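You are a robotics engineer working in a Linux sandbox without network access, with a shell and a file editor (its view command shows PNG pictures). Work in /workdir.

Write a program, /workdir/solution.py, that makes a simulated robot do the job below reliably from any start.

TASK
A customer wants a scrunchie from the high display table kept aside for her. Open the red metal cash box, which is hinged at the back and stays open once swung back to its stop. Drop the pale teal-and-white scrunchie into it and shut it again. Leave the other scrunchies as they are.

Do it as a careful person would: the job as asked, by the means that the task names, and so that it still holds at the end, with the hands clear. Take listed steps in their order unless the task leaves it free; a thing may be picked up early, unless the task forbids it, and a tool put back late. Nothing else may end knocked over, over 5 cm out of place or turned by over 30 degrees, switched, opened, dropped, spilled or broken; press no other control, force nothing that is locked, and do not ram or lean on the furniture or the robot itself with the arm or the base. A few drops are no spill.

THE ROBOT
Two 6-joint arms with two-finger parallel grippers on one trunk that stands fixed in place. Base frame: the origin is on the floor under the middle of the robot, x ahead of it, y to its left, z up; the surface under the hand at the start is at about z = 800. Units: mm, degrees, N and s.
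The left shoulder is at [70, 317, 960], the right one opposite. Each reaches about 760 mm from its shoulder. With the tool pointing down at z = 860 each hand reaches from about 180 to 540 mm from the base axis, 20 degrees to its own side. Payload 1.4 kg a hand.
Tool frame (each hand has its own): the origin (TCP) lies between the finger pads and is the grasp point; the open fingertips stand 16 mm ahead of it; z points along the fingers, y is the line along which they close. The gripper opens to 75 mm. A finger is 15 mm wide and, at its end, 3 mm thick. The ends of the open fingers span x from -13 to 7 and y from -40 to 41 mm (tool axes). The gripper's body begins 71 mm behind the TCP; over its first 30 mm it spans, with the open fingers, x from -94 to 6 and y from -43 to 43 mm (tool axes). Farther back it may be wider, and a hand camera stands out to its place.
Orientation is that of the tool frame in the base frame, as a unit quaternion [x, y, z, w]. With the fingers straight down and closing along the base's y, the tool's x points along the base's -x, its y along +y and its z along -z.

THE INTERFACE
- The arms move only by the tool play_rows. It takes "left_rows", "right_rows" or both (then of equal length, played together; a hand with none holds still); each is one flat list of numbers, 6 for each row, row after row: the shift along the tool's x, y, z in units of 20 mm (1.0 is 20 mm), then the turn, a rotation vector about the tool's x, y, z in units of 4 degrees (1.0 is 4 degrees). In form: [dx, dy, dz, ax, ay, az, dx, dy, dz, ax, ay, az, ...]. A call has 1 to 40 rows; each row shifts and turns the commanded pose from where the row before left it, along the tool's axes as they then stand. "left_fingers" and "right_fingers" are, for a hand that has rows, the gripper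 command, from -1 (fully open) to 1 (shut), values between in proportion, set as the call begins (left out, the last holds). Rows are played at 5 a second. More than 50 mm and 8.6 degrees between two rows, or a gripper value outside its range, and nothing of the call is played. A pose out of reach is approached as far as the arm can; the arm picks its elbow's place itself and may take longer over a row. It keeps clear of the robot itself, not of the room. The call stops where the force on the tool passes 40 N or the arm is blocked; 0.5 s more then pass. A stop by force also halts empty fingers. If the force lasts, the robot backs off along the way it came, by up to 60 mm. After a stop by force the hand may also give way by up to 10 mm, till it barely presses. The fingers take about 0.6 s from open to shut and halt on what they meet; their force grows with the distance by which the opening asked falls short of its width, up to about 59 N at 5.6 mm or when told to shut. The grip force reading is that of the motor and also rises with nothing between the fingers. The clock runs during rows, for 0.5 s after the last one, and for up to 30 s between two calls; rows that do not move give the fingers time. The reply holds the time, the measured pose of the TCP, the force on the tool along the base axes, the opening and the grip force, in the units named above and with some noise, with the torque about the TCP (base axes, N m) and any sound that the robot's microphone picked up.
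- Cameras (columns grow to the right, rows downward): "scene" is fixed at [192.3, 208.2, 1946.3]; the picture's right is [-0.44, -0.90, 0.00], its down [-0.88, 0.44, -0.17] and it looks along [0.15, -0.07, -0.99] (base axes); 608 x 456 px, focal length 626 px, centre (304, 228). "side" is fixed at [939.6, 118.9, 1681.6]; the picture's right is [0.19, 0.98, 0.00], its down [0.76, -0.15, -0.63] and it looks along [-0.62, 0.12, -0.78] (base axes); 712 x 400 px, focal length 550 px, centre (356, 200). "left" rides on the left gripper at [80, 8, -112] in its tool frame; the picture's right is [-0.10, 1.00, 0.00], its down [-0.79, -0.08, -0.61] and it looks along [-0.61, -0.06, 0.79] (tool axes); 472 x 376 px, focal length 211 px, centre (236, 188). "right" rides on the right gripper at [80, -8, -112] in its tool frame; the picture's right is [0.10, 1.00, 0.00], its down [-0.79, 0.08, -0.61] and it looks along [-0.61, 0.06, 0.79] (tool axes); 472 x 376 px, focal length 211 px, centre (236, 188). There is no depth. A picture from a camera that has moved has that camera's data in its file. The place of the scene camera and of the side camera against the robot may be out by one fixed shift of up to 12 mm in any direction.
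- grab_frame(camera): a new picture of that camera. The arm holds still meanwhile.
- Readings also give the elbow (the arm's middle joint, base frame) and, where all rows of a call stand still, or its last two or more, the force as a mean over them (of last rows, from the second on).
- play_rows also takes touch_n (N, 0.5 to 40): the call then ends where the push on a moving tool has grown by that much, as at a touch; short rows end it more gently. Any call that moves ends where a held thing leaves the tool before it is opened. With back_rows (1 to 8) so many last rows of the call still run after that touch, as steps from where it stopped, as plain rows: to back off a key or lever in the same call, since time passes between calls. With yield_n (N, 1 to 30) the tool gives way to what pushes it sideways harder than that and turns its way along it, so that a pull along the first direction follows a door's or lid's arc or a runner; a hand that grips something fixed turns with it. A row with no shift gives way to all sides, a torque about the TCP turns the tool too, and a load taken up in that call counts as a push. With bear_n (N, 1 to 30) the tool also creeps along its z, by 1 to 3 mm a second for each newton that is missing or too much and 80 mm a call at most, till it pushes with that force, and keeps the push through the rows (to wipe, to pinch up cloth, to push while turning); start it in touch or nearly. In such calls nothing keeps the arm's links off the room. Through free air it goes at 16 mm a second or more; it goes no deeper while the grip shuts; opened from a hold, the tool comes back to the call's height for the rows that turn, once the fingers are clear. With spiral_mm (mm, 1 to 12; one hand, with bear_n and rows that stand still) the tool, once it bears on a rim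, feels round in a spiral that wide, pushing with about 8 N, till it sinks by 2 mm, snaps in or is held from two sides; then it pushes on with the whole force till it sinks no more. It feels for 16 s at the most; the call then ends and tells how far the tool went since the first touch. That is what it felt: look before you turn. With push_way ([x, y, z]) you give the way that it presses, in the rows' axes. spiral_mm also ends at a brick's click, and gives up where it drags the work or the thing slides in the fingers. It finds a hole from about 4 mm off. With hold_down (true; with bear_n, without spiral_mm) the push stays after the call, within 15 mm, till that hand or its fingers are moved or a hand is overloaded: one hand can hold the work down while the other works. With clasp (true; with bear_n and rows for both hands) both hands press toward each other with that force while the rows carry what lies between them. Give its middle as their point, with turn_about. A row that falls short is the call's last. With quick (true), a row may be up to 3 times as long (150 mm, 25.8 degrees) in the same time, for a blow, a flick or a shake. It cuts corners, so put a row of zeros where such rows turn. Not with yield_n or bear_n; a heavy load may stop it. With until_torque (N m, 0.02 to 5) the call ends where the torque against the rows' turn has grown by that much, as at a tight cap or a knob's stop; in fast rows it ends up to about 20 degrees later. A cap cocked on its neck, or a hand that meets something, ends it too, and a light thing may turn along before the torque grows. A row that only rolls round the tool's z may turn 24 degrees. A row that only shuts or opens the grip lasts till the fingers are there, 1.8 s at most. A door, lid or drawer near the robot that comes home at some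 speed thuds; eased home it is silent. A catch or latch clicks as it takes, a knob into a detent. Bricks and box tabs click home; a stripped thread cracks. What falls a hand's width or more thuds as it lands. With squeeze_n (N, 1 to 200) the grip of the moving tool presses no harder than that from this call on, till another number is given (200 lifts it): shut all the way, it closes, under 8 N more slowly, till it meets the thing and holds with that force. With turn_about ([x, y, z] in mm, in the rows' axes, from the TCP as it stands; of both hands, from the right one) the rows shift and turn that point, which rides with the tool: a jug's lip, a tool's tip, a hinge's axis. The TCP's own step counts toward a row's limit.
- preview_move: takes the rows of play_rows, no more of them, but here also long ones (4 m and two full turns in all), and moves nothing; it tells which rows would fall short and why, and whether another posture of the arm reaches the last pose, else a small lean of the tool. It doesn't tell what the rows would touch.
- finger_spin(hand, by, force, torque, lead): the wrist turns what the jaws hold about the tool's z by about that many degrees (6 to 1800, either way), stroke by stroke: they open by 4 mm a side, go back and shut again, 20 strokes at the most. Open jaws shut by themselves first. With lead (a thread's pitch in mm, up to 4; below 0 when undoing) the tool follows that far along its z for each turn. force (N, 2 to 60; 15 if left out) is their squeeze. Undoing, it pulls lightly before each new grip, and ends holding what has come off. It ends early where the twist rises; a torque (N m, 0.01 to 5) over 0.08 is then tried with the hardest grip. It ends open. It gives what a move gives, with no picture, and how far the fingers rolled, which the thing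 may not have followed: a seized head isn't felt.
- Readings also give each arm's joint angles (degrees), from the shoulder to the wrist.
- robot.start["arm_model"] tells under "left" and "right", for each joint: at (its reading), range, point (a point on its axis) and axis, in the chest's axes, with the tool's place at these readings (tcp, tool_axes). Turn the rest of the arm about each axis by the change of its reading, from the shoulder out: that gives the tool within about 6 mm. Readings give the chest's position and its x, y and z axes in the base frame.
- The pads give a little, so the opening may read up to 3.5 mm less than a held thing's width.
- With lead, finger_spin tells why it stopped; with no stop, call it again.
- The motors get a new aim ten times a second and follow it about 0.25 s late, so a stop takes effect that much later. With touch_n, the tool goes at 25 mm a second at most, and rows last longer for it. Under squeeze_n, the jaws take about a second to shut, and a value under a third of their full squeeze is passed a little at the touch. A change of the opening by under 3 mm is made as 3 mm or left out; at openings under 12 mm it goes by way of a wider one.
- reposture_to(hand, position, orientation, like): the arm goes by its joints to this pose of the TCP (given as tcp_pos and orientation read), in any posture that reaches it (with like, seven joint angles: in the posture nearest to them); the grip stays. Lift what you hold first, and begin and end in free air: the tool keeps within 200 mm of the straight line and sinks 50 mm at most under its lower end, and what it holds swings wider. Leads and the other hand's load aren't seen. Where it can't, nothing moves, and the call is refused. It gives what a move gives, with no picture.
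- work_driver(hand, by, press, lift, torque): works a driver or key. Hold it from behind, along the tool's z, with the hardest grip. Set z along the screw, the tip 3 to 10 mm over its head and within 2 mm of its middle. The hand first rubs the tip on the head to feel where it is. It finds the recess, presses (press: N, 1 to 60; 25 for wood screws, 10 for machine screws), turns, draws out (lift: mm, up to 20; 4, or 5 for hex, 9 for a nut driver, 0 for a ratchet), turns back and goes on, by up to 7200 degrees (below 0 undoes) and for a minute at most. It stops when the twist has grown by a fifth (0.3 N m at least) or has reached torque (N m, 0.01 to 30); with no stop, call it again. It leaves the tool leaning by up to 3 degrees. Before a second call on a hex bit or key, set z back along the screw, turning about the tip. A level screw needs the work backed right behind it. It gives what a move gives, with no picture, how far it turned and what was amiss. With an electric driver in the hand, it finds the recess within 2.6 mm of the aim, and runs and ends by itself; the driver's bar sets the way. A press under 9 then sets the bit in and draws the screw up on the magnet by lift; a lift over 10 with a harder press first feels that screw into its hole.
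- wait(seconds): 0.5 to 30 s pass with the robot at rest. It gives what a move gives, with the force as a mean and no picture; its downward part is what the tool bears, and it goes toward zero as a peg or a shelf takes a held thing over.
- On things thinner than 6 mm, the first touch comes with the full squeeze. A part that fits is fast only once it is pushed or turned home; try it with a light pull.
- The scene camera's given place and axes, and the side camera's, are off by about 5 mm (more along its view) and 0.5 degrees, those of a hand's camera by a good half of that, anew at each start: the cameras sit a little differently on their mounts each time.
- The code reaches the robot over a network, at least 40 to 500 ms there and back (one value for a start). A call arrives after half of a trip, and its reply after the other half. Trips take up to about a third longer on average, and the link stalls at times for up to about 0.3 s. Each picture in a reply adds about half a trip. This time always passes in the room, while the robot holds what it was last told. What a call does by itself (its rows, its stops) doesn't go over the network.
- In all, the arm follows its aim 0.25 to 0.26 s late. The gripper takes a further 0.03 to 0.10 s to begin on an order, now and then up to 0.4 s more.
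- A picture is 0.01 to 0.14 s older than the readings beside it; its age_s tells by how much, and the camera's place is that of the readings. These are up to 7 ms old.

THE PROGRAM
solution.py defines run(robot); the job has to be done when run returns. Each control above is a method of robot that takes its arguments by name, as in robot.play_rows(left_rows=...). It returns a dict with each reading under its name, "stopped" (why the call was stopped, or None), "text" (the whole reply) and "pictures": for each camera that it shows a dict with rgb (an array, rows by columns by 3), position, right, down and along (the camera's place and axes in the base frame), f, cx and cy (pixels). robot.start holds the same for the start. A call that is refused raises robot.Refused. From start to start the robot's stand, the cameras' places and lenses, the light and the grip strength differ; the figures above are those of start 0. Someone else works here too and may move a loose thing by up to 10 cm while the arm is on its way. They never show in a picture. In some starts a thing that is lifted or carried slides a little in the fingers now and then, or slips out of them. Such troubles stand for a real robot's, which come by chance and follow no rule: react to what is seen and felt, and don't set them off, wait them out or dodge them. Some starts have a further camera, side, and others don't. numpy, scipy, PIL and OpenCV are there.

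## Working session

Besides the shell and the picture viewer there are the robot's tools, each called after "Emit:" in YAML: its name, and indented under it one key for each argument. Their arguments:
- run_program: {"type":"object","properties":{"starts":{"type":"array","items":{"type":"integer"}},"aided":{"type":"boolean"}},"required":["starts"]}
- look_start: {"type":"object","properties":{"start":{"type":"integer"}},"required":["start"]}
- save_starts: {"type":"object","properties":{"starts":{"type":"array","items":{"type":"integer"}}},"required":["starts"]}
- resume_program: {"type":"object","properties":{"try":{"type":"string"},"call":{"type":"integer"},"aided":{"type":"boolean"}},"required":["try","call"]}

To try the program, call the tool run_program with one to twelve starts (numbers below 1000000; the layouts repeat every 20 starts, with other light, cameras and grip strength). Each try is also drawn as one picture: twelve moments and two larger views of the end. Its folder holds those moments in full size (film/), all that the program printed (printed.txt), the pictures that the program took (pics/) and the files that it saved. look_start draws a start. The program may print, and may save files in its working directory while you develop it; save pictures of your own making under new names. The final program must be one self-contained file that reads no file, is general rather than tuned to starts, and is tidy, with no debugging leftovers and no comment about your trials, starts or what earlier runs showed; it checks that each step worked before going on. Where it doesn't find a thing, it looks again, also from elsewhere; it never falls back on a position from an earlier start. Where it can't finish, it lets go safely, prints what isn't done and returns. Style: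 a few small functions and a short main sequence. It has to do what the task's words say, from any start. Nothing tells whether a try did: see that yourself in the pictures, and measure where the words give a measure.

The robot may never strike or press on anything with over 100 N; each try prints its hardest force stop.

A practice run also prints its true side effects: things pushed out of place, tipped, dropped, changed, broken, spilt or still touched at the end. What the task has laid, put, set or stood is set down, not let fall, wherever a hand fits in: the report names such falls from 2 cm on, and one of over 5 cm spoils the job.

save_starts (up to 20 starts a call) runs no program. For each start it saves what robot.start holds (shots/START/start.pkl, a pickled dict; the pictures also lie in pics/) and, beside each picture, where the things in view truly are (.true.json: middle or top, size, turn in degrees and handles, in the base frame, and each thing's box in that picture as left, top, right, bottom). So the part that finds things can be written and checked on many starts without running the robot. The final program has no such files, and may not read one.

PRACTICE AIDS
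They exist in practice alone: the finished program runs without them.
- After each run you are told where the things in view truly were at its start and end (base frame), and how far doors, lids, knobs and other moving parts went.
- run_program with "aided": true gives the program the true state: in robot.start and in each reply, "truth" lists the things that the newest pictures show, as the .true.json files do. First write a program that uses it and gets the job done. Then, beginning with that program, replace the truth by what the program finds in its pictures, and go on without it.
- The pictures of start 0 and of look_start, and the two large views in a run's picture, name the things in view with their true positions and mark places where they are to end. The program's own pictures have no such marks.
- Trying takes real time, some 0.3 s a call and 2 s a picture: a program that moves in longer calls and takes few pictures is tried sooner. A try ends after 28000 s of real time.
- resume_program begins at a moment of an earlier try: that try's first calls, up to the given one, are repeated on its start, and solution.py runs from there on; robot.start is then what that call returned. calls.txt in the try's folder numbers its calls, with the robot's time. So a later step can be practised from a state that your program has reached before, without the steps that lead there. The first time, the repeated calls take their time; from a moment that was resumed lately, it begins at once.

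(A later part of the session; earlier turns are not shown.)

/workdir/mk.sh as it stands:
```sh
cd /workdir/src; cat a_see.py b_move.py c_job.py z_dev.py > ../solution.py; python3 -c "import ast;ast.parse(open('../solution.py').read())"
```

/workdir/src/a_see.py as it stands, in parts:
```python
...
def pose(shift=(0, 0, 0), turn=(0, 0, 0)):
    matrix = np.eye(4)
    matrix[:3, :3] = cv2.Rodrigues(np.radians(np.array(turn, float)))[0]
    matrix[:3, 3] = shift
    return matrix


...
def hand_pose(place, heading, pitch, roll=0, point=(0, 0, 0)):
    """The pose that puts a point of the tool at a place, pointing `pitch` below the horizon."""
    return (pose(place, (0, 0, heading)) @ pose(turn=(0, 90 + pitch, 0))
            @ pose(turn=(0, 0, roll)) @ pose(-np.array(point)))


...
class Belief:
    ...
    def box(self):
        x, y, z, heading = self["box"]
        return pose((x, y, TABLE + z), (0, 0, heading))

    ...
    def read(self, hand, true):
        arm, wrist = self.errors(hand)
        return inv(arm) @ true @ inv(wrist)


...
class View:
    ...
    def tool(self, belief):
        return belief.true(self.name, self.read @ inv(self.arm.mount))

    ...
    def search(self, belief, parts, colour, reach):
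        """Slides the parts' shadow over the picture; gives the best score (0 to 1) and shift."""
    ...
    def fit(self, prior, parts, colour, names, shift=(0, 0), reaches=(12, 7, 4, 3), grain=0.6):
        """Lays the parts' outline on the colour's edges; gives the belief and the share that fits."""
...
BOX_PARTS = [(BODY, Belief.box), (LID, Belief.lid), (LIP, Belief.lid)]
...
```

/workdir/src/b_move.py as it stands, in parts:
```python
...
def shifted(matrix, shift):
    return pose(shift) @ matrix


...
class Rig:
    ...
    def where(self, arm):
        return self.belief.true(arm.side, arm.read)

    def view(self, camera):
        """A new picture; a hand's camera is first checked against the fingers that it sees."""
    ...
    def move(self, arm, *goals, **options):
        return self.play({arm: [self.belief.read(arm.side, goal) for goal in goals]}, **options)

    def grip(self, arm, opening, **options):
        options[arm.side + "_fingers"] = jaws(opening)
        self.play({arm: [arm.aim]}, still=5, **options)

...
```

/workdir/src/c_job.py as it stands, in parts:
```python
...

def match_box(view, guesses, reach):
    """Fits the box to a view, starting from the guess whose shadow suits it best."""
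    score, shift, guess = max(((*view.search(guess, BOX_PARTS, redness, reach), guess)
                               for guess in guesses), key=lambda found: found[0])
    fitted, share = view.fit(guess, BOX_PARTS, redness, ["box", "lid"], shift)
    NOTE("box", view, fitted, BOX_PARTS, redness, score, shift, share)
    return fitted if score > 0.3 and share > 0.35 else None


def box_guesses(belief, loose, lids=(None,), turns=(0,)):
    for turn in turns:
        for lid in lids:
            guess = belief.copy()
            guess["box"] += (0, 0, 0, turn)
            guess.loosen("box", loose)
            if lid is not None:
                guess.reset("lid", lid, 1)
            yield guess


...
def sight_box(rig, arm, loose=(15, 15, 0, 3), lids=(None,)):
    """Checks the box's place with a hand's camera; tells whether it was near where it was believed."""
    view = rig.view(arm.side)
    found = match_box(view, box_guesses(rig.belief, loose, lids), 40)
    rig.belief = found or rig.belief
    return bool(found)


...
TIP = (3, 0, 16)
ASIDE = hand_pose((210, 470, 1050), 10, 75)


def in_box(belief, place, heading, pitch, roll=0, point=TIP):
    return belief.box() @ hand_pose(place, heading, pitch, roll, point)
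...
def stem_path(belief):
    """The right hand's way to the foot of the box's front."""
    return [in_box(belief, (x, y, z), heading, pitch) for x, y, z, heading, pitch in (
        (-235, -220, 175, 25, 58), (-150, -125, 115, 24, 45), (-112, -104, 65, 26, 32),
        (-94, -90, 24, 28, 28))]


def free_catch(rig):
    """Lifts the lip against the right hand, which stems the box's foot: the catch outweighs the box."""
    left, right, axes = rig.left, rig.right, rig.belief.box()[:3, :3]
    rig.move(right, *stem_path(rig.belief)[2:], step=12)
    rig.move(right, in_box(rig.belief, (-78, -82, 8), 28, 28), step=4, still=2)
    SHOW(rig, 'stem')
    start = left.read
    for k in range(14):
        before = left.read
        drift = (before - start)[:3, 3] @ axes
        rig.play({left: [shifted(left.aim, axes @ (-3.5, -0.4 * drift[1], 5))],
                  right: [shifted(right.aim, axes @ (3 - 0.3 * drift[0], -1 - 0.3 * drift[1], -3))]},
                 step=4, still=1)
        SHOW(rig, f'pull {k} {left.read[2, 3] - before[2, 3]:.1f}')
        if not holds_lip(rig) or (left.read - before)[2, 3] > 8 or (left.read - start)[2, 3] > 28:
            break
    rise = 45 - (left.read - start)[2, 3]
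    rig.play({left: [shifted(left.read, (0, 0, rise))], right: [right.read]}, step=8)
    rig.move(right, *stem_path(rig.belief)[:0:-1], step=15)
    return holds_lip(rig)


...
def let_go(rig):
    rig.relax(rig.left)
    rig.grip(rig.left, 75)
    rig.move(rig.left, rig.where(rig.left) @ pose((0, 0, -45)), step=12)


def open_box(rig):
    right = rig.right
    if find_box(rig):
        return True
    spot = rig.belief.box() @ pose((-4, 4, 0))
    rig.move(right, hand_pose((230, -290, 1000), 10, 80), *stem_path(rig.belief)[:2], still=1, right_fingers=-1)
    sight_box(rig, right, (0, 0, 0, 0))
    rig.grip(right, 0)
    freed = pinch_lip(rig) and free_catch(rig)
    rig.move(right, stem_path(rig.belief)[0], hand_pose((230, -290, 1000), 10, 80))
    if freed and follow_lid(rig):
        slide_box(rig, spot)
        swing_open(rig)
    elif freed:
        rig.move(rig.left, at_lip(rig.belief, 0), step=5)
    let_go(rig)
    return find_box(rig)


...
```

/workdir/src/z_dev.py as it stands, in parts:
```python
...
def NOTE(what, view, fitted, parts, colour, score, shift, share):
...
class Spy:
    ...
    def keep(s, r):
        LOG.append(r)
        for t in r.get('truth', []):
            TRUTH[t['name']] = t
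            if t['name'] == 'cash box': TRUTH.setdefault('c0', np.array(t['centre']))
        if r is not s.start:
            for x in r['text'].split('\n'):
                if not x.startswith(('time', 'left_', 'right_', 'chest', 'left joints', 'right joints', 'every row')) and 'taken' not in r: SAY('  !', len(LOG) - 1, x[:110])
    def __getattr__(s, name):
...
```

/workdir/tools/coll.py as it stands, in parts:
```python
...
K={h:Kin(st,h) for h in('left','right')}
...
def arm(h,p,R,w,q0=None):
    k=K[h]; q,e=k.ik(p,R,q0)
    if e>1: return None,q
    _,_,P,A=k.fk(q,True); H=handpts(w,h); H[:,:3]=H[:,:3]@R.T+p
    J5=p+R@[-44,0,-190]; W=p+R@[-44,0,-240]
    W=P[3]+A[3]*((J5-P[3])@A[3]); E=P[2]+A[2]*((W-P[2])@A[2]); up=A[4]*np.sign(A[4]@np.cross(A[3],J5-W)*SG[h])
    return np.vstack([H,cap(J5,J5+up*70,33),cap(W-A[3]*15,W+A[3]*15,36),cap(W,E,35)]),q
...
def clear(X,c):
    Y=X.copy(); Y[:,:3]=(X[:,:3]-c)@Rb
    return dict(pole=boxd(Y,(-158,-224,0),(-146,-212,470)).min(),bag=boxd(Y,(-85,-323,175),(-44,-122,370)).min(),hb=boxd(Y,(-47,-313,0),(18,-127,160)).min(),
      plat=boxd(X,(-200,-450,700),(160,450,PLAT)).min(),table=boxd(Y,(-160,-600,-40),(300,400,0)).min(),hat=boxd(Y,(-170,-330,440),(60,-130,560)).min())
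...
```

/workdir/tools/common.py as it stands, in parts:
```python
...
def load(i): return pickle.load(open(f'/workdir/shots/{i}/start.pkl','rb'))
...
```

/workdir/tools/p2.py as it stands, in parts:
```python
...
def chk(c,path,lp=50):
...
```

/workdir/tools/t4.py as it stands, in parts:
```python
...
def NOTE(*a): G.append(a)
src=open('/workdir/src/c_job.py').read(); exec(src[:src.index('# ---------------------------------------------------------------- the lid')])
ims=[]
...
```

View /workdir/view/a.png

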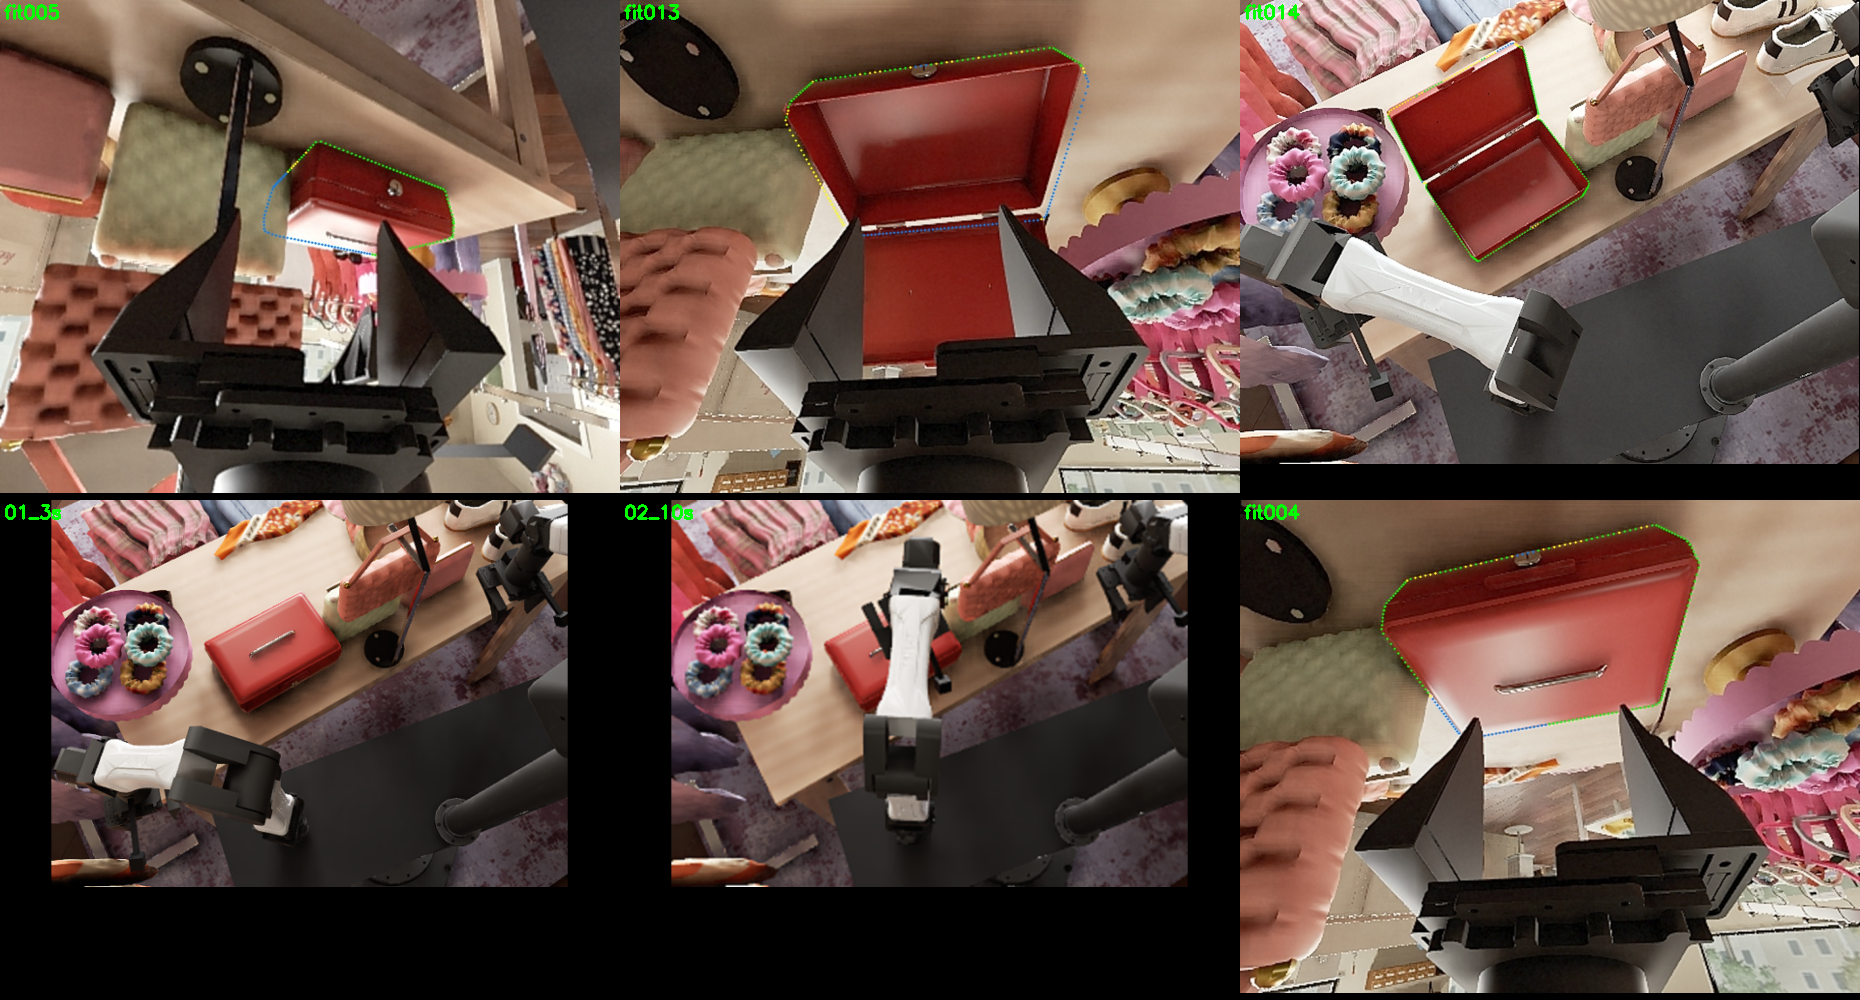

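```bash
cd /workdir; cat tools/coll.py tools/p2.py src/x_exp.py; cat runs/019_start0/out.txt | cut -c1-200 | head -30
```

```text
from common import *
from kin import *
from scipy.spatial import cKDTree
np.set_printoptions(precision=0,suppress=True,linewidth=200)
st=load(0); Rb=Rot.from_euler('z',11,degrees=True).as_matrix()
K={h:Kin(st,h) for h in('left','right')}
def cap(a,b,r,n=None):
    a,b=np.array(a,float),np.array(b,float); n=n or max(2,int(np.linalg.norm(b-a)/max(r/2,5)))
    return np.c_[np.linspace(a,b,n),np.full(n,r)]
def handpts(w,h):
    P=[]
    for z,x0,x1,t in((0,-16,7,4),(-15,-27,7,7),(-36,-41,7,15),(-53,-65,7,23),(-68,-88,7,30)):
        for s in(1,-1):
            for y in (w/2+2,w/2+t-2): P.append(cap((x0+2,s*y,z),(x1-2,s*y,z),2))
    for y in(-35,-12,12,35): P.append(cap((-86,y,-79),(-2,y,-79),8))
    P+=[cap((-44,0,-110),(-44,0,-180),31),cap((-14,0,-122),(80,0,-122),6),np.array([[86,8 if h=='left' else -8,-120,16]])]
    return np.vstack(P)
def arm(h,p,R,w,q0=None):
    k=K[h]; q,e=k.ik(p,R,q0)
    if e>1: return None,q
    _,_,P,A=k.fk(q,True); H=handpts(w,h); H[:,:3]=H[:,:3]@R.T+p
    J5=p+R@[-44,0,-190]; W=p+R@[-44,0,-240]
    W=P[3]+A[3]*((J5-P[3])@A[3]); E=P[2]+A[2]*((W-P[2])@A[2]); up=A[4]*np.sign(A[4]@np.cross(A[3],J5-W)*SG[h])
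    return np.vstack([H,cap(J5,J5+up*70,33),cap(W-A[3]*15,W+A[3]*15,36),cap(W,E,35)]),q
SG={'left':1,'right':1}
for h in K:
    k=K[h]; p,R=np.array(st[h+'_tcp_pos']),tool(0,90,0); _,q=arm(h,p,R,75); _,_,P,A=k.fk(q,True); J5=p+R@[-44,0,-190]; W=P[3]+A[3]*((J5-P[3])@A[3])
    out=np.r_[(p-P[0])[:2],0]; up=A[4]*np.sign(A[4]@np.cross(A[3],J5-W)); SG[h]=np.sign(up@out)
def boxd(X,lo,hi): return np.linalg.norm(np.maximum(np.maximum(np.array(lo)-X[:,:3],X[:,:3]-hi),0),axis=1)-X[:,3]
def clear(X,c):
    Y=X.copy(); Y[:,:3]=(X[:,:3]-c)@Rb
    return dict(pole=boxd(Y,(-158,-224,0),(-146,-212,470)).min(),bag=boxd(Y,(-85,-323,175),(-44,-122,370)).min(),hb=boxd(Y,(-47,-313,0),(18,-127,160)).min(),
      plat=boxd(X,(-200,-450,700),(160,450,PLAT)).min(),table=boxd(Y,(-160,-600,-40),(300,400,0)).min(),hat=boxd(Y,(-170,-330,440),(60,-130,560)).min())
def between(A,B): return (np.linalg.norm(A[:,None,:3]-B[None,:,:3],axis=2)-A[:,None,3]-B[None,:,3]).min()
PLAT=880
if __name__=='__main__':
    res={}
    for c in((386,172,800),(457,243,800)):
        c=np.array(c,float); R=tool(11,52,0); LA,q=arm('left',c+Rb@[-83,0,57]-R@[-2,0,16],R,66); print(q,{k:round(v) for k,v in clear(LA,c).items()})
        for l in(-20,-45,-70,-95):
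          for hd in(10,20,30,40):
            q=None
            for ph in(25,32,40,50):
              for roll in(-90,-45,0,45,90):
                R=tool(11+hd,ph,roll); A,q=arm('right',c+Rb@[-80,l,20]-R@[3,0,16],R,0,q)
                key=(l,hd,ph,roll)
                if A is None: res.setdefault(key,[]).append(dict(ik=-99)); q=None; continue
                d=clear(A,c); d['left']=between(A,LA); d['table']+=15
                Y=A.copy(); Y[:,:3]=(A[:,:3]-c)@Rb; d['lid']=boxd(Y,(-83,-125,50),(83,125,82)).min()+20
                res.setdefault(key,[]).append(d)
    sc=sorted(((min(min(d.values()) for d in v),k,v) for k,v in res.items()),key=lambda t:-t[0])
    for s,k,v in sc[:22]: print(round(s),k,{n:round(min(d[n] for d in v)) for n in v[0]})
import coll; from coll import *
from scipy.spatial.transform import Slerp
coll.PLAT=865
def chk(c,path,lp=50):
    c=np.array(c,float); R=tool(11,lp,0); LA,_=arm('left',c+Rb@[-87,0,52]-R@[-2,0,16],R,70); P=[]
    for w in path:
        if len(w)==5: R=tool(11+w[3],w[4],0); P.append((c+Rb@w[:3]-R@[3,0,16],R))
        elif len(w)==6: R=tool(11+w[3],w[4],w[5]); P.append((c+Rb@w[:3]-R@[3,0,16],R))
        else: P.append((np.array(w[0],float),tool(w[1],w[2],0)))
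    q=None
    for (a,A),(b,B) in zip(P,P[1:]):
        D=[]
        for t in np.linspace(0,1,6):
            R=Slerp([0,1],Rot.from_matrix([A,B]))(t).as_matrix(); X,q=arm('right',a+(b-a)*t,R,0,q)
            if X is None: D.append(dict(ik=-1)); continue
            d=clear(X,c); d['left']=between(X,LA); Y=X.copy(); Y[:,:3]=(X[:,:3]-c)@Rb; d['cam_table']=boxd(Y[np.linalg.norm(X[:,:3]-(a+(b-a)*t),axis=1)>50],(-160,-600,-40),(300,400,0)).min(); D.append(d)
        print({k:round(min(d.get(k,999) for d in D)) for k in set().union(*D)-{'hat','table'}},q.round())
if __name__=='__main__':
  for end in((-84,-30,10,40,24),(-84,-20,10,45,22),(-84,-45,10,35,26)):
    print(end)
    for c in((386,172,800),(457,243,800)):
        chk(c,[((230,-170,1000),40,55),(-150,-130,120,28,42),(-105,-95,45,28,30),(-98,-60,24,36,25),end][(0 if end[1]==-30 else 3):])
import re
def run(robot):
    rig = Rig(robot); left, right = rig.left, rig.right
    rig.belief["box"] = (400, 150, 0, 0)
    survey_box(rig, [View(name, robot.start["pictures"][name]) for name in rig.fixed])
    rig.move(left, hand_pose((210, 470, 1050), 10, 80), in_box(rig.belief, (-90, 0, 170), 0, 78), still=1)
    sight_box(rig, left, loose=(1, 1, 0, 0.3))
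    rig.move(left, at_lip(rig.belief, 0, 50, 45), at_lip(rig.belief, 0, 50, 9), still=1)
    rig.move(right, hand_pose((230, -290, 1000), 10, 80), *stem_path(rig.belief)[:2], right_fingers=1)
    R = robot.r
    for roll in (-90, -45, 0, 45, 90):
      for pitch in (22, 30, 40):
        o = f'roll {roll} pitch {pitch}:'
        for hd in (15, 30, 45, 60):
            goals = [right.aim] + [rig.belief.read('right', in_box(rig.belief, (-88, y, 14), hd, pitch, roll)) for y in range(-100, 41, 5)]
            t = R.preview_move(right_rows=np.ravel([rows_between(a, b, 1) for a, b in zip(goals, goals[1:])]).tolist())['text']
            m = re.search(r'\(row (\d+): ([^;]*)', t)
            o += f" | {hd}: " + (f"{-100 + 5 * (int(m[1]) - 2)} {m[2][-12:]}" if m else 'all')
        SAY(o)
  fit0 box scene sc 0.85 [-12   8] share 0.95 lid 0.0/None err [15.6  3.1 -0.   0.3]
  fit1 box side sc 0.85 [ 0 -8] share 0.96 lid 0.4/None err [ 8.1  4.4 -0.4  0.1]
  fit2 box left sc 0.43 [  0 -20] share 0.72 lid 0.5/-0.0 err [ 2.1 -0.4 -0.5  0.1]
roll -90 pitch 22: | 15: -105 robot's body | 30: -105 robot's body | 45: -50 robot's body | 60: 35 robot's body
roll -90 pitch 30: | 15: -60 he other arm | 30: -20 robot's body | 45: 10 robot's body | 60: 35 he other arm
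roll -90 pitch 40: | 15: -105 he other arm | 30: -50 he other arm | 45: -25 he other arm | 60: 0 he other arm
roll -45 pitch 22: | 15: -30 he other arm | 30: 15 he other arm | 45: 25 he other arm | 60: all
roll -45 pitch 30: | 15: -75 he other arm | 30: -40 he other arm | 45: -10 he other arm | 60: 15 he other arm
roll -45 pitch 40: | 15: -105 he other arm | 30: -80 he other arm | 45: -60 he other arm | 60: -45 he other arm
roll 0 pitch 22: | 15: -105 robot's body | 30: -105 robot's body | 45: 25 he other arm | 60: all
roll 0 pitch 30: | 15: -105 robot's body | 30: -35 he other arm | 45: -20 he other arm | 60: -10 he other arm
roll 0 pitch 40: | 15: -105 he other arm | 30: -85 he other arm | 45: -75 he other arm | 60: -45 he other arm
roll 45 pitch 22: | 15: -105 robot's body | 30: -105 robot's body | 45: -105 robot's body | 60: all
roll 45 pitch 30: | 15: -105 robot's body | 30: -105 robot's body | 45: -105 robot's body | 60: 30 he other arm
roll 45 pitch 40: | 15: -105 robot's body | 30: -105 robot's body | 45: -35 he other arm | 60: 10 he other arm
roll 90 pitch 22: | 15: -105 robot's body | 30: -105 robot's body | 45: -105 robot's body | 60: 5 robot's body
roll 90 pitch 30: | 15: -25 robot's body | 30: -25 robot's body | 45: 35 robot's body | 60: 35 he other arm
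roll 90 pitch 40: | 15: -20 he shoulder) | 30: 10 he other arm | 45: 25 he other arm | 60: 20 he other arm
```

```bash
cd /workdir/tools; cat kin.py | head -40; python3 - <<'E'
from common import *
m=load(0)['arm_model']['right']
print([(j['range']) for j in (m['joints'] if 'joints' in m else m)])
E
cat > p3.py <<'E'
from p2 import *
for W in ([((230,-290,1000),10,80),((190,-150,1000),60,65),((205,20,980),55,58)],
          [((220,-280,1000),30,75),((185,-120,1000),60,65),((215,40,970),55,55)],
          [((220,-280,1000),30,75),((190,-100,1000),75,60),((225,60,970),60,52)]):
    print(W)
    for c in((386,172,800),(457,243,800)):
        chk(c,W+[(-150,-110,115,26,45),(-112,-104,65,26,32),(-94,-90,24,28,28),(-78,-62,5,28,28)][:(4 if W[0][1]==10 else 1)])
E
python3 p3.py
```

```text
import numpy as np
from scipy.spatial.transform import Rotation as Rot
from scipy.optimize import least_squares
class Kin:
    def __init__(s,start,hand='left'):
        m=start['arm_model'][hand]; s.idx=[0,1,3,4,5,6]
        s.at=np.array(m['at'])[s.idx]; s.rng=np.array(m['range'])[s.idx]
        s.pt=np.array(m['point'])[s.idx]+start['chest position']; s.ax=np.array(m['axis'])[s.idx]
        s.ax/=np.linalg.norm(s.ax,axis=1)[:,None]
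        s.tcp=np.array(m['tcp'])+start['chest position']; s.R=Rot.from_matrix(np.array(m['tool_axes']).T).as_matrix()
    def fk(s,q,full=False):
        R=np.eye(3); t=np.zeros(3); P=[];A=[]
        for a,p,d in zip(s.ax,s.pt,np.radians(np.asarray(q)-s.at)):
            P.append(R@p+t);A.append(R@a)
            r=Rot.from_rotvec(a*d).as_matrix(); t=t+R@(p-r@p); R=R@r
        if full: return R@s.tcp+t,R@s.R,np.array(P),np.array(A)
        return R@s.tcp+t,R@s.R
    def ik(s,p,R,q0=None):
        q0=s.at if q0 is None else q0
        def res(q):
            a,b=s.fk(q); return np.r_[a-p,200*Rot.from_matrix(b@R.T).as_rotvec()]
        r=least_squares(res,np.clip(q0,s.rng[:,0]+1e-3,s.rng[:,1]-1e-3),bounds=(s.rng[:,0],s.rng[:,1]))
        return r.x,np.linalg.norm(r.fun)
def tool(yaw,pitch,roll):
    """yaw: heading, pitch: below horizontal (90 = down), roll about tool z"""
    R0=np.array([[-1,0,0],[0,1,0],[0,0,-1.]])
    return Rot.from_euler('z',yaw,degrees=True).as_matrix()@Rot.from_euler('y',pitch-90,degrees=True).as_matrix()@R0@Rot.from_euler('z',roll,degrees=True).as_matrix()
[((230, -290, 1000), 10, 80), ((190, -150, 1000), 60, 65), ((205, 20, 980), 55, 58)]
{'bag': 85, 'cam_table': 245, 'hb': 187, 'plat': 133, 'pole': 52, 'left': 159} [ 47. -29. 123.  63.  85. -12.]
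{'bag': 67, 'cam_table': 227, 'hb': 151, 'plat': 118, 'pole': 17, 'left': 13} [ 67.  -2. 109.  41.  97.  11.]
{'bag': 45, 'cam_table': 162, 'hb': 101, 'plat': 71, 'pole': 45, 'left': -4} [ 66.  -0. 125.  14. 110.  21.]
{'bag': 34, 'cam_table': 97, 'hb': 69, 'plat': -2, 'pole': 35, 'left': -3} [ 64.   9. 139. -23. 113.  15.]
{'bag': 28, 'cam_table': 53, 'hb': 59, 'plat': -2, 'pole': 35, 'left': 18} [ 63.  22. 141. -43. 111.  12.]
{'bag': 33, 'cam_table': 34, 'hb': 46, 'plat': 16, 'pole': 45, 'left': -7} [ 64.  30. 133. -43. 112.  12.]
{'bag': 180, 'cam_table': 274, 'hb': 264, 'plat': 133, 'pole': 151, 'left': 261} [ 47. -29. 123.  63.  85. -12.]
{'bag': 150, 'cam_table': 253, 'hb': 229, 'plat': 118, 'pole': 85, 'left': 103} [ 67.  -2. 109.  41.  97.  11.]
{'bag': 45, 'cam_table': 162, 'hb': 101, 'plat': 86, 'pole': 45, 'left': 23} [ 61.  20. 102.  16. 107.  17.]
{'bag': 34, 'cam_table': 97, 'hb': 69, 'plat': 63, 'pole': 35, 'left': 23} [ 59.  26. 115. -17. 109.  12.]
{'bag': 28, 'cam_table': 53, 'hb': 59, 'plat': 68, 'pole': 35, 'left': 18} [ 59.  36. 115. -32. 107.   9.]
{'bag': 33, 'cam_table': 34, 'hb': 46, 'plat': 87, 'pole': 45, 'left': -7} [ 59.  44. 106. -30. 108.  10.]
[((220, -280, 1000), 30, 75), ((185, -120, 1000), 60, 65), ((215, 40, 970), 55, 55)]
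{'bag': 95, 'cam_table': 249, 'hb': 191, 'plat': 133, 'pole': 34, 'left': 134} [ 54. -25. 120.  60.  88.  -5.]
{'bag': 60, 'cam_table': 213, 'hb': 140, 'plat': 112, 'pole': 22, 'left': -5} [ 67.   1. 110.  35.  97.  10.]
{'bag': 45, 'cam_table': 162, 'hb': 101, 'plat': 71, 'pole': 45, 'left': -7} [ 66.  -0. 125.  14. 110.  21.]
{'bag': 183, 'cam_table': 281, 'hb': 264, 'plat': 133, 'pole': 133, 'left': 233} [ 54. -25. 120.  60.  88.  -5.]
{'bag': 141, 'cam_table': 239, 'hb': 216, 'plat': 112, 'pole': 81, 'left': 86} [ 67.   1. 110.  35.  97.  10.]
{'bag': 45, 'cam_table': 162, 'hb': 101, 'plat': 86, 'pole': 45, 'left': 23} [ 61.  20. 102.  16. 107.  17.]
[((220, -280, 1000), 30, 75), ((190, -100, 1000), 75, 60), ((225, 60, 970), 60, 52)]
{'bag': 91, 'cam_table': 249, 'hb': 190, 'plat': 133, 'pole': 32, 'left': 127} [ 53. -24. 121.  55.  79. -19.]
{'bag': 57, 'cam_table': 208, 'hb': 135, 'plat': 117, 'pole': 28, 'left': -19} [ 66.   3. 109.  30.  94.   5.]
{'bag': 45, 'cam_table': 162, 'hb': 101, 'plat': 71, 'pole': 45, 'left': -19} [ 66.  -0. 125.  14. 110.  21.]
{'bag': 179, 'cam_table': 281, 'hb': 262, 'plat': 133, 'pole': 123, 'left': 229} [ 53. -24. 121.  55.  79. -19.]
{'bag': 131, 'cam_table': 234, 'hb': 206, 'plat': 117, 'pole': 80, 'left': 72} [ 66.   3. 109.  30.  94.   5.]
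{'bag': 45, 'cam_table': 162, 'hb': 101, 'plat': 86, 'pole': 45, 'left': 23} [ 61.  20. 102.  16. 107.  17.]Traceback (most recent call last):
  File "<stdin>", line 3, in <module>
TypeError: string indices must be integers, not 'str'
```

```bash
cd /workdir/tools; cat > p4.py <<'E'
from p2 import *
print(K['right'].rng.T)
c=np.array((386,172,800.)); 
for y in(-200,-130,-70,-10,40):
    out=[]
    for x in(140,160,180,200):
      for z in(960,1010):
        for hd in(20,40,60,80):
          q=None
          for ph in(45,55,65,75):
            X,q=arm('right',np.array([x,y,z]),tool(hd,ph,0),0,q)
            if X is None: q=None; continue
            d=clear(X,c); m=np.minimum(q-K['right'].rng[:,0],K['right'].rng[:,1]-q).min()
            if m>5 and d['plat']>40: out.append((round(d['pole']),x,z,hd,ph,round(d['plat']),q.round().tolist()))
    out.sort(reverse=True); print(y); [print('  ',o) for o in out[:3]]; [print('  *',o) for o in out if o[1:4] in((160,1010,40),(160,1010,60)) and o[4]==55]
E
python3 p4.py
```

```text
[[-148.  -88.    2.  -88.    2. -118.]
 [ 173.  118.  175.   88.  178.  118.]]
-200
   (166, 140, 1010, 40, 45, 139, [73.0, -63.0, 134.0, 68.0, 113.0, 25.0])
   (166, 140, 960, 40, 45, 89, [73.0, -69.0, 147.0, 63.0, 113.0, 25.0])
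   (160, 140, 1010, 60, 45, 139, [34.0, -64.0, 135.0, 67.0, 72.0, -19.0])
  * (132, 160, 1010, 40, 55, 140, [49.0, -52.0, 130.0, 67.0, 95.0, 7.0])
  * (129, 160, 1010, 60, 55, 140, [35.0, -50.0, 129.0, 69.0, 76.0, -21.0])
-130
   (129, 140, 1010, 20, 45, 139, [91.0, -35.0, 127.0, 70.0, 132.0, 63.0])
   (129, 140, 960, 20, 45, 89, [91.0, -36.0, 139.0, 59.0, 132.0, 63.0])
   (122, 140, 1010, 40, 45, 139, [83.0, -46.0, 132.0, 57.0, 119.0, 34.0])
  * (87, 160, 1010, 40, 55, 140, [68.0, -37.0, 126.0, 59.0, 105.0, 23.0])
  * (77, 160, 1010, 60, 55, 140, [59.0, -39.0, 127.0, 57.0, 90.0, -1.0])
-70
   (111, 140, 1010, 20, 45, 139, [90.0, -21.0, 120.0, 63.0, 132.0, 63.0])
   (111, 140, 960, 20, 45, 89, [90.0, -21.0, 131.0, 51.0, 132.0, 63.0])
   (100, 140, 1010, 40, 45, 139, [86.0, -31.0, 127.0, 49.0, 120.0, 36.0])
  * (63, 160, 1010, 40, 55, 140, [74.0, -24.0, 120.0, 54.0, 109.0, 29.0])
  * (60, 160, 1010, 60, 55, 140, [69.0, -27.0, 122.0, 50.0, 95.0, 7.0])
-10
   (109, 140, 1010, 20, 45, 139, [90.0, -8.0, 110.0, 59.0, 132.0, 63.0])
   (109, 140, 960, 20, 45, 89, [90.0, -7.0, 121.0, 48.0, 132.0, 63.0])
   (102, 140, 1010, 40, 45, 139, [87.0, -17.0, 119.0, 44.0, 121.0, 37.0])
  * (82, 160, 1010, 60, 55, 140, [74.0, -14.0, 114.0, 46.0, 98.0, 11.0])
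  * (75, 160, 1010, 40, 55, 140, [78.0, -11.0, 111.0, 51.0, 111.0, 32.0])
40
   (129, 140, 1010, 20, 45, 139, [90.0, 3.0, 99.0, 59.0, 132.0, 63.0])
   (129, 140, 960, 20, 45, 89, [90.0, 4.0, 110.0, 47.0, 132.0, 63.0])
   (126, 140, 1010, 40, 45, 139, [87.0, -6.0, 111.0, 42.0, 121.0, 37.0])
  * (110, 160, 1010, 40, 55, 140, [80.0, -0.0, 101.0, 51.0, 112.0, 34.0])
  * (104, 160, 1010, 60, 55, 140, [76.0, -4.0, 105.0, 44.0, 99.0, 13.0])
```

```bash
cd /workdir; python3 - <<'E'
s=open('src/c_job.py').read()
a=s.index('def match_box'); b=s.index('def box_guesses')
s=s[:a]+'''def match_box(view, guesses, reach):
    """Fits the box to a view, starting from the guesses whose shadows suit it best."""
    found = [(*view.search(guess, BOX_PARTS, redness, reach), guess) for guess in guesses]
    fits = [(score, *view.fit(guess, BOX_PARTS, redness, ["box", "lid"], shift))
            for score, shift, guess in sorted(found, key=lambda entry: -entry[0])[:2]]
    score, fitted, share = max(fits, key=lambda fit: fit[0] + fit[2])
    NOTE("box", view, fitted, BOX_PARTS, redness, score, [round(f[0] + f[2], 2) for f in fits], share)
    return fitted if score > 0.3 and share > 0.35 else None


'''+s[b:]
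s=s.replace('''ASIDE = hand_pose((210, 470, 1050), 10, 75)
''','''ASIDE = hand_pose((210, 470, 1050), 10, 75)
ACROSS = [hand_pose((220, -280, 1000), 20, 75), hand_pose((160, -130, 1000), 40, 52),
          hand_pose((180, 5, 985), 40, 50)]
''')
s=s.replace('''        (-235, -220, 175, 25, 58), (-150, -125, 115, 24, 45), (-112, -104, 65, 26, 32),
        (-94, -90, 24, 28, 28))]''','''        (-150, -115, 115, 26, 45), (-112, -104, 65, 26, 32), (-94, -92, 24, 28, 28))]''')
s=s.replace("rig.move(right, *stem_path(rig.belief)[2:], step=12)","rig.move(right, *stem_path(rig.belief)[1:], step=12)")
s=s.replace("rig.move(right, *stem_path(rig.belief)[:0:-1], step=15)","rig.move(right, *stem_path(rig.belief)[::-1], step=15)")
s=s.replace("(-78, -82, 8), 28, 28","(-78, -88, 8), 28, 28")
s=s.replace('''    rig.move(right, hand_pose((230, -290, 1000), 10, 80), *stem_path(rig.belief)[:2], still=1, right_fingers=-1)
    sight_box(rig, right, (0, 0, 0, 0))
    rig.grip(right, 0)
''','''    rig.move(right, *ACROSS, stem_path(rig.belief)[0], still=1, right_fingers=1)
    sight_box(rig, right, (0, 0, 0, 0))
''').replace("rig.move(right, stem_path(rig.belief)[0], hand_pose((230, -290, 1000), 10, 80))","rig.move(right, *ACROSS[::-1])")
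s=s.replace("pose((-4, 4, 0))","pose((0, 2, 0))")
s=s.replace("rig.move(rig.left, rig.where(rig.left) @ pose((0, 0, -45)), step=12)","rig.move(rig.left, shifted(rig.where(rig.left), rig.belief.box()[:3, :3] @ (-50, 0, 15)), step=12)")
open('src/c_job.py','w').write(s)
s=open('src/z_dev.py').read()
s=s.replace("'every row')","'every row', 'stops so far')")
open('src/z_dev.py','w').write(s)
E
sh mk.sh
```

```text
(no output)
```

Emit:
run_program:
  starts: [3]
  aided: true

```text
start 3: the program ran to its end; ended at 110 s after 92 calls; force stops 0; side effects: none; picture: runs/022_start3/film.png
truly, at the start (base frame, mm): scrunchie middle [426.0, 403.0, 971.0], turned -10.0 degrees; cash box middle [386.0, 172.0, 826.0], turned -79.0 degrees; zip pouch middle [432.0, -236.0, 857.0], turned 100.0 degrees; shoe riser middle [444.0, -478.0, 828.0], turned 100.0 degrees; sneaker middle [445.0, -483.0, 904.0], turned 94.0 degrees; scrunchie middle [387.0, 432.0, 943.0], turned -110.0 degrees; scrunchie middle [418.0, 531.0, 943.0], turned -160.0 degrees; quilted handbag middle [414.0, -46.0, 880.0], turned 100.0 degrees; woven shoulder bag middle [365.0, -59.0, 1072.0], turned 100.0 degrees; pedestal tray middle [451.0, 463.0, 873.0], turned 100.0 degrees; scrunchie middle [456.0, 492.0, 971.0], turned -60.0 degrees; visor middle [618.0, -192.0, 836.0], turned 96.0 degrees; sneaker middle [585.0, -471.0, 848.0], turned 92.0 degrees; scrunchie middle [488.0, 398.0, 943.0], turned 100.0 degrees; scrunchie middle [514.0, 495.0, 943.0], turned 150.0 degrees; sweater on a hanger middle [85.0, 871.0, 941.0], turned 86.0 degrees
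truly, at the end (base frame, mm): scrunchie middle [426.0, 403.0, 971.0], turned -10.0 degrees; cash box middle [386.0, 172.0, 826.0], turned -79.0 degrees; cash box lid middle [384.0, 172.0, 876.0], turned to -0.0 degrees (shut 0.0, open 105.0); woven shoulder bag middle [365.0, -59.0, 1072.0], turned 100.0 degrees; quilted handbag middle [414.0, -46.0, 880.0], turned 100.0 degrees; scrunchie middle [387.0, 432.0, 943.0], turned -110.0 degrees; zip pouch middle [432.0, -236.0, 857.0], turned 100.0 degrees; scrunchie middle [488.0, 398.0, 943.0], turned 100.0 degrees; trucker cap middle [414.0, -24.0, 1292.0], turned 110.0 degrees; pedestal tray middle [451.0, 463.0, 873.0], turned 100.0 degrees; scrunchie middle [456.0, 492.0, 971.0], turned -60.0 degrees; scrunchie middle [418.0, 531.0, 943.0], turned -160.0 degrees; scrunchie middle [514.0, 495.0, 943.0], turned 150.0 degrees; visor middle [618.0, -192.0, 836.0], turned 96.0 degrees; sunglasses middle [563.0, 419.0, 826.0], turned 82.0 degrees
truly, parts that move: cash box lid turns from 0 (shut) to 105 (open) degrees: -0 at the start, -0 to -0 on the way, -0 at the end
```

```bash
cd /workdir; cat runs/022_start3/out.txt; cat runs/022_start3/printed.txt
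```

```text
  fit0 box scene sc 0.81 [np.float64(1.81), np.float64(1.66)] share 1.00 lid -0.4/None err [15.9 -0.5 -1.6 -0.1]
  fit1 box side sc 0.82 [np.float64(1.82)] share 1.00 lid 0.2/None err [10.3 -2.5 -2.2 -0. ]
  fit2 scrunchie scene sc 0.36 [-64 -28] share 0.98 [429.1 393.9 990.4] err [ 3.1 -8.6 19.4]
  fit3 scrunchie side sc 0.33 [0 8] share 1.00 [434.7 396.9 972. ] err [ 8.7 -5.6  1. ]
  fit4 box left sc 0.53 [np.float64(1.29), np.float64(0.67)] share 0.76 lid 0.2/-0.0 err [ 2.3 -6.5 -0.8 -0.2]
  fit5 box right sc 0.57 [np.float64(1.13)] share 0.56 lid 0.7/-0.0 err [ 7.7 -1.  -2.1  0.5]
  ! 11 left hand out of reach, approached as far as the arm can: row 6 (row 6: the arm would meet the other arm; shor
  fit6 box left sc 0.57 [np.float64(1.3)] share 0.74 lid -0.0/-0.0 err [ 4.  -5.4 -1.9  1.1]
  ! 13 left hand out of reach, approached as far as the arm can: row 1 (row 1: the arm would meet the other arm; shor
  fit7 box left sc 0.66 [np.float64(1.42)] share 0.76 lid -0.1/-0.0 err [ 3.9 -5.6 -1.8  1.4]
servo [ 20.8  -4.6 -18.3] [0. 0. 0.]
  ! 15 left hand out of reach, approached as far as the arm can: row 1 (row 1: the arm would meet the other arm; shor
  fit8 box left sc 0.65 [np.float64(1.4)] share 0.75 lid -0.1/-0.0 err [ 3.8 -5.8 -1.8  1.8]
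servo [ 20.6  -5.9 -17.9] [ 13.8  -0.  -11.9]
  ! 17 left hand out of reach, approached as far as the arm can: row 1 (row 1: the arm would meet the other arm; shor
  fit9 box left sc 0.67 [np.float64(1.45)] share 0.78 lid -0.2/-0.0 err [ 3.6 -6.1 -1.8  2. ]
servo [ 20.4  -6.8 -17.4] [ 27.7  -0.8 -23.5]
  ! 19 left hand out of reach, approached as far as the arm can: row 1 (row 1: the arm would meet the other arm; shor
  fit10 box left sc 0.67 [np.float64(1.43)] share 0.76 lid -0.2/-0.0 err [ 3.7 -5.7 -1.8  2. ]
servo [ 20.3  -6.3 -17.3] [ 41.7  -2.2 -34.8]
  ! 21 left hand out of reach, approached as far as the arm can: row 1 (row 1: the arm would meet the other arm; shor
  fit11 box left sc 0.67 [np.float64(1.43)] share 0.76 lid -0.2/-0.0 err [ 3.7 -5.7 -1.8  2.2]
servo [ 20.3  -6.8 -17.1] [ 55.4  -3.2 -46.1]
  ! 23 left hand out of reach, approached as far as the arm can: row 1 (row 1: the arm would meet the other arm; shor
  fit12 box left sc 0.66 [np.float64(1.45)] share 0.79 lid -0.2/-0.0 err [ 3.7 -5.8 -1.8  2.1]
servo [ 20.3  -6.6 -17.1] [ 69.3  -4.4 -57.2]
  ! 25 left hand out of reach, approached as far as the arm can: row 1 (row 1: the arm would meet the other arm; shor
  fit13 box left sc 0.66 [np.float64(1.43)] share 0.77 lid -0.2/-0.0 err [ 3.7 -5.8 -1.8  2.2]
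servo [ 20.3  -6.9 -16.9] [ 83.1  -5.6 -68.3]
  ! 27 left hand out of reach, approached as far as the arm can: row 2 (row 2: the arm would meet the other arm; shor
pushed [-113.9    6.5   70.1]
pinch 0.0 [-112.9    6.8   70.4]
  ! 30 left hand out of reach, approached as far as the arm can: row 1 (row 1: the arm would meet the other arm; shor
  fit14 box left sc 0.68 [np.float64(1.45)] share 0.77 lid -0.1/-0.0 err [ 3.9 -4.7 -1.8  2.5]
  ! 32 left hand out of reach, approached as far as the arm can: row 1 (row 1: the arm would meet the other arm; shor
  fit15 box left sc 0.67 [np.float64(1.44)] share 0.77 lid 0.0/-0.0 err [ 3.8 -4.9 -1.8  2.4]
servo [ 18.8  -6.8 -16.4] [0. 0. 0.]
  ! 34 left hand out of reach, approached as far as the arm can: row 1 (row 1: the arm would meet the other arm; shor
  fit16 box left sc 0.67 [np.float64(1.47)] share 0.80 lid -0.2/-0.0 err [ 3.8 -4.9 -1.8  2.6]
servo [ 18.9  -7.3 -16.2] [ 12.9  -1.4 -10.6]
  ! 36 left hand out of reach, approached as far as the arm can: row 1 (row 1: the arm would meet the other arm; shor
  fit17 box left sc 0.66 [np.float64(1.44)] share 0.78 lid -0.2/-0.0 err [ 3.8 -4.9 -1.8  2.6]
servo [ 18.9  -7.4 -16.1] [ 26.   -3.1 -21.1]
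  ! 38 left hand out of reach, approached as far as the arm can: row 1 (row 1: the arm would meet the other arm; shor
  fit18 box left sc 0.66 [np.float64(1.44)] share 0.78 lid -0.2/-0.0 err [ 3.8 -5.1 -1.8  2.7]
servo [ 18.8  -7.7 -15.9] [ 39.1  -4.9 -31.6]
  ! 40 left hand out of reach, approached as far as the arm can: row 1 (row 1: the arm would meet the other arm; shor
  fit19 box left sc 0.66 [np.float64(1.43)] share 0.76 lid -0.1/-0.0 err [ 3.6 -5.2 -1.8  2.8]
servo [ 18.7  -7.9 -16.1] [ 52.2  -6.9 -41.9]
  ! 42 left hand out of reach, approached as far as the arm can: row 1 (row 1: the arm would meet the other arm; shor
  fit20 box left sc 0.67 [np.float64(1.45)] share 0.78 lid -0.2/-0.0 err [ 3.7 -5.2 -1.7  2.8]
servo [ 18.8  -8.  -16.1] [ 65.2  -8.9 -52.4]
  ! 44 left hand out of reach, approached as far as the arm can: row 1 (row 1: the arm would meet the other arm; shor
  fit21 box left sc 0.66 [np.float64(1.43)] share 0.77 lid -0.1/-0.0 err [ 3.6 -5.2 -1.7  2.6]
servo [ 18.7  -7.6 -16.1] [ 78.3 -11.1 -62.9]
  ! 46 left hand out of reach, approached as far as the arm can: row 1 (row 1: the arm would meet the other arm; shor
pushed [-113.2    7.1   69.6]
pinch 0.0 [-112.9    7.3   69.7]
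  ! 49 left hand out of reach, approached as far as the arm can: row 1 (row 1: the arm would meet the other arm; shor
  fit22 box left sc 0.67 [np.float64(1.43)] share 0.76 lid -0.2/-0.0 err [ 3.7 -5.2 -1.7  2.6]
  ! 51 left hand out of reach, approached as far as the arm can: row 1 (row 1: the arm would meet the other arm; shor
  fit23 box left sc 0.67 [np.float64(1.44)] share 0.77 lid -0.2/-0.0 err [ 3.7 -5.2 -1.7  2.6]
servo [ 18.7  -7.5 -15.8] [0. 0. 0.]
  ! 53 left hand out of reach, approached as far as the arm can: row 1 (row 1: the arm would meet the other arm; shor
  fit24 box left sc 0.66 [np.float64(1.44)] share 0.78 lid -0.2/-0.0 err [ 3.6 -5.2 -1.7  2.6]
servo [ 18.7  -7.6 -15.9] [ 13.   -1.9 -10.2]
  ! 55 left hand out of reach, approached as far as the arm can: row 1 (row 1: the arm would meet the other arm; shor
  fit25 box left sc 0.67 [np.float64(1.44)] share 0.76 lid -0.1/-0.0 err [ 3.6 -5.2 -1.7  2.6]
servo [ 18.8  -7.7 -15.9] [ 26.   -3.8 -20.6]
  ! 57 left hand out of reach, approached as far as the arm can: row 1 (row 1: the arm would meet the other arm; shor
  fit26 box left sc 0.67 [np.float64(1.44)] share 0.76 lid -0.2/-0.0 err [ 3.7 -5.1 -1.7  2.5]
servo [ 18.9  -7.5 -15.7] [ 39.   -5.8 -30.9]
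  ! 59 left hand out of reach, approached as far as the arm can: row 1 (row 1: the arm would meet the other arm; shor
  fit27 box left sc 0.67 [np.float64(1.42)] share 0.76 lid -0.2/-0.0 err [ 3.6 -5.2 -1.7  2.7]
servo [ 18.7  -7.9 -15.7] [ 52.   -7.7 -41.1]
  ! 61 left hand out of reach, approached as far as the arm can: row 1 (row 1: the arm would meet the other arm; shor
  fit28 box left sc 0.67 [np.float64(1.42)] share 0.76 lid -0.1/-0.0 err [ 3.6 -5.2 -1.7  2.7]
servo [ 18.7  -7.9 -15.8] [ 65.1  -9.8 -51.3]
  ! 63 left hand out of reach, approached as far as the arm can: row 1 (row 1: the arm would meet the other arm; shor
  fit29 box left sc 0.67 [np.float64(1.43)] share 0.76 lid -0.2/-0.0 err [ 3.7 -5.1 -1.7  2.3]
servo [ 18.9  -7.  -15.8] [ 78.1 -11.9 -61.6]
  ! 65 left hand out of reach, approached as far as the arm can: row 1 (row 1: the arm would meet the other arm; shor
pushed [-113.3    6.5   69.3]
pinch 0.0 [-113.3    6.6   69.3]
  ! 68 left hand out of reach, approached as far as the arm can: row 1 (row 1: the arm would meet the other arm; shor
  fit30 box left sc 0.66 [np.float64(1.42)] share 0.76 lid -0.2/-0.0 err [ 3.6 -5.2 -1.7  2.6]
  ! 70 left hand out of reach, approached as far as the arm can: row 1 (row 1: the arm would meet the other arm; shor
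  fit31 box left sc 0.67 [np.float64(1.42)] share 0.75 lid -0.1/-0.0 err [ 3.6 -5.3 -1.7  2.7]
servo [ 18.6  -8.1 -16. ] [0. 0. 0.]
  ! 72 left hand out of reach, approached as far as the arm can: row 1 (row 1: the arm would meet the other arm; shor
  fit32 box left sc 0.67 [np.float64(1.43)] share 0.76 lid -0.2/-0.0 err [ 3.6 -5.3 -1.7  2.7]
servo [ 18.7  -8.2 -16. ] [ 13.   -2.3 -10.4]
  ! 74 left hand out of reach, approached as far as the arm can: row 1 (row 1: the arm would meet the other arm; shor
  fit33 box left sc 0.66 [np.float64(1.42)] share 0.76 lid -0.1/-0.0 err [ 3.6 -5.3 -1.7  2.6]
servo [ 18.7  -7.8 -15.9] [ 26.1  -4.6 -20.8]
  ! 76 left hand out of reach, approached as far as the arm can: row 1 (row 1: the arm would meet the other arm; shor
  fit34 box left sc 0.67 [np.float64(1.41)] share 0.75 lid -0.1/-0.0 err [ 3.6 -5.3 -1.7  2.7]
servo [ 18.6  -8.2 -16.1] [ 39.   -6.7 -31.2]
  ! 78 left hand out of reach, approached as far as the arm can: row 1 (row 1: the arm would meet the other arm; shor
  fit35 box left sc 0.66 [np.float64(1.4)] share 0.74 lid -0.1/-0.0 err [ 3.5 -5.4 -1.7  2.7]
servo [ 18.5  -8.3 -16.1] [ 52.1  -9.  -41.6]
  ! 80 left hand out of reach, approached as far as the arm can: row 1 (row 1: the arm would meet the other arm; shor
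  fit36 box left sc 0.67 [np.float64(1.44)] share 0.77 lid -0.1/-0.0 err [ 3.7 -5.2 -1.7  2.4]
servo [ 18.8  -7.6 -16. ] [ 65.  -11.3 -52. ]
  ! 82 left hand out of reach, approached as far as the arm can: row 1 (row 1: the arm would meet the other arm; shor
  fit37 box left sc 0.67 [np.float64(1.44)] share 0.77 lid -0.2/-0.0 err [ 3.6 -5.2 -1.7  2.6]
servo [ 18.7  -7.8 -16. ] [ 78.  -13.3 -62.4]
  ! 84 left hand out of reach, approached as far as the arm can: row 1 (row 1: the arm would meet the other arm; shor
pushed [-113.1    7.2   69.5]
pinch 0.0 [-113.1    7.2   69.5]
  ! 87 right hand out of reach, approached as far as the arm can: row 1 (row 1: the arm would meet the other arm; sho
  ! 90 left hand out of reach, approached as far as the arm can: row 1 (row 1: the arm would meet the other arm; shor
  fit38 box left sc 0.67 [np.float64(1.47), np.float64(0.73)] share 0.81 lid -0.8/-0.0 err [ 7.6 -2.2 -2.3  1.1]
open False
```

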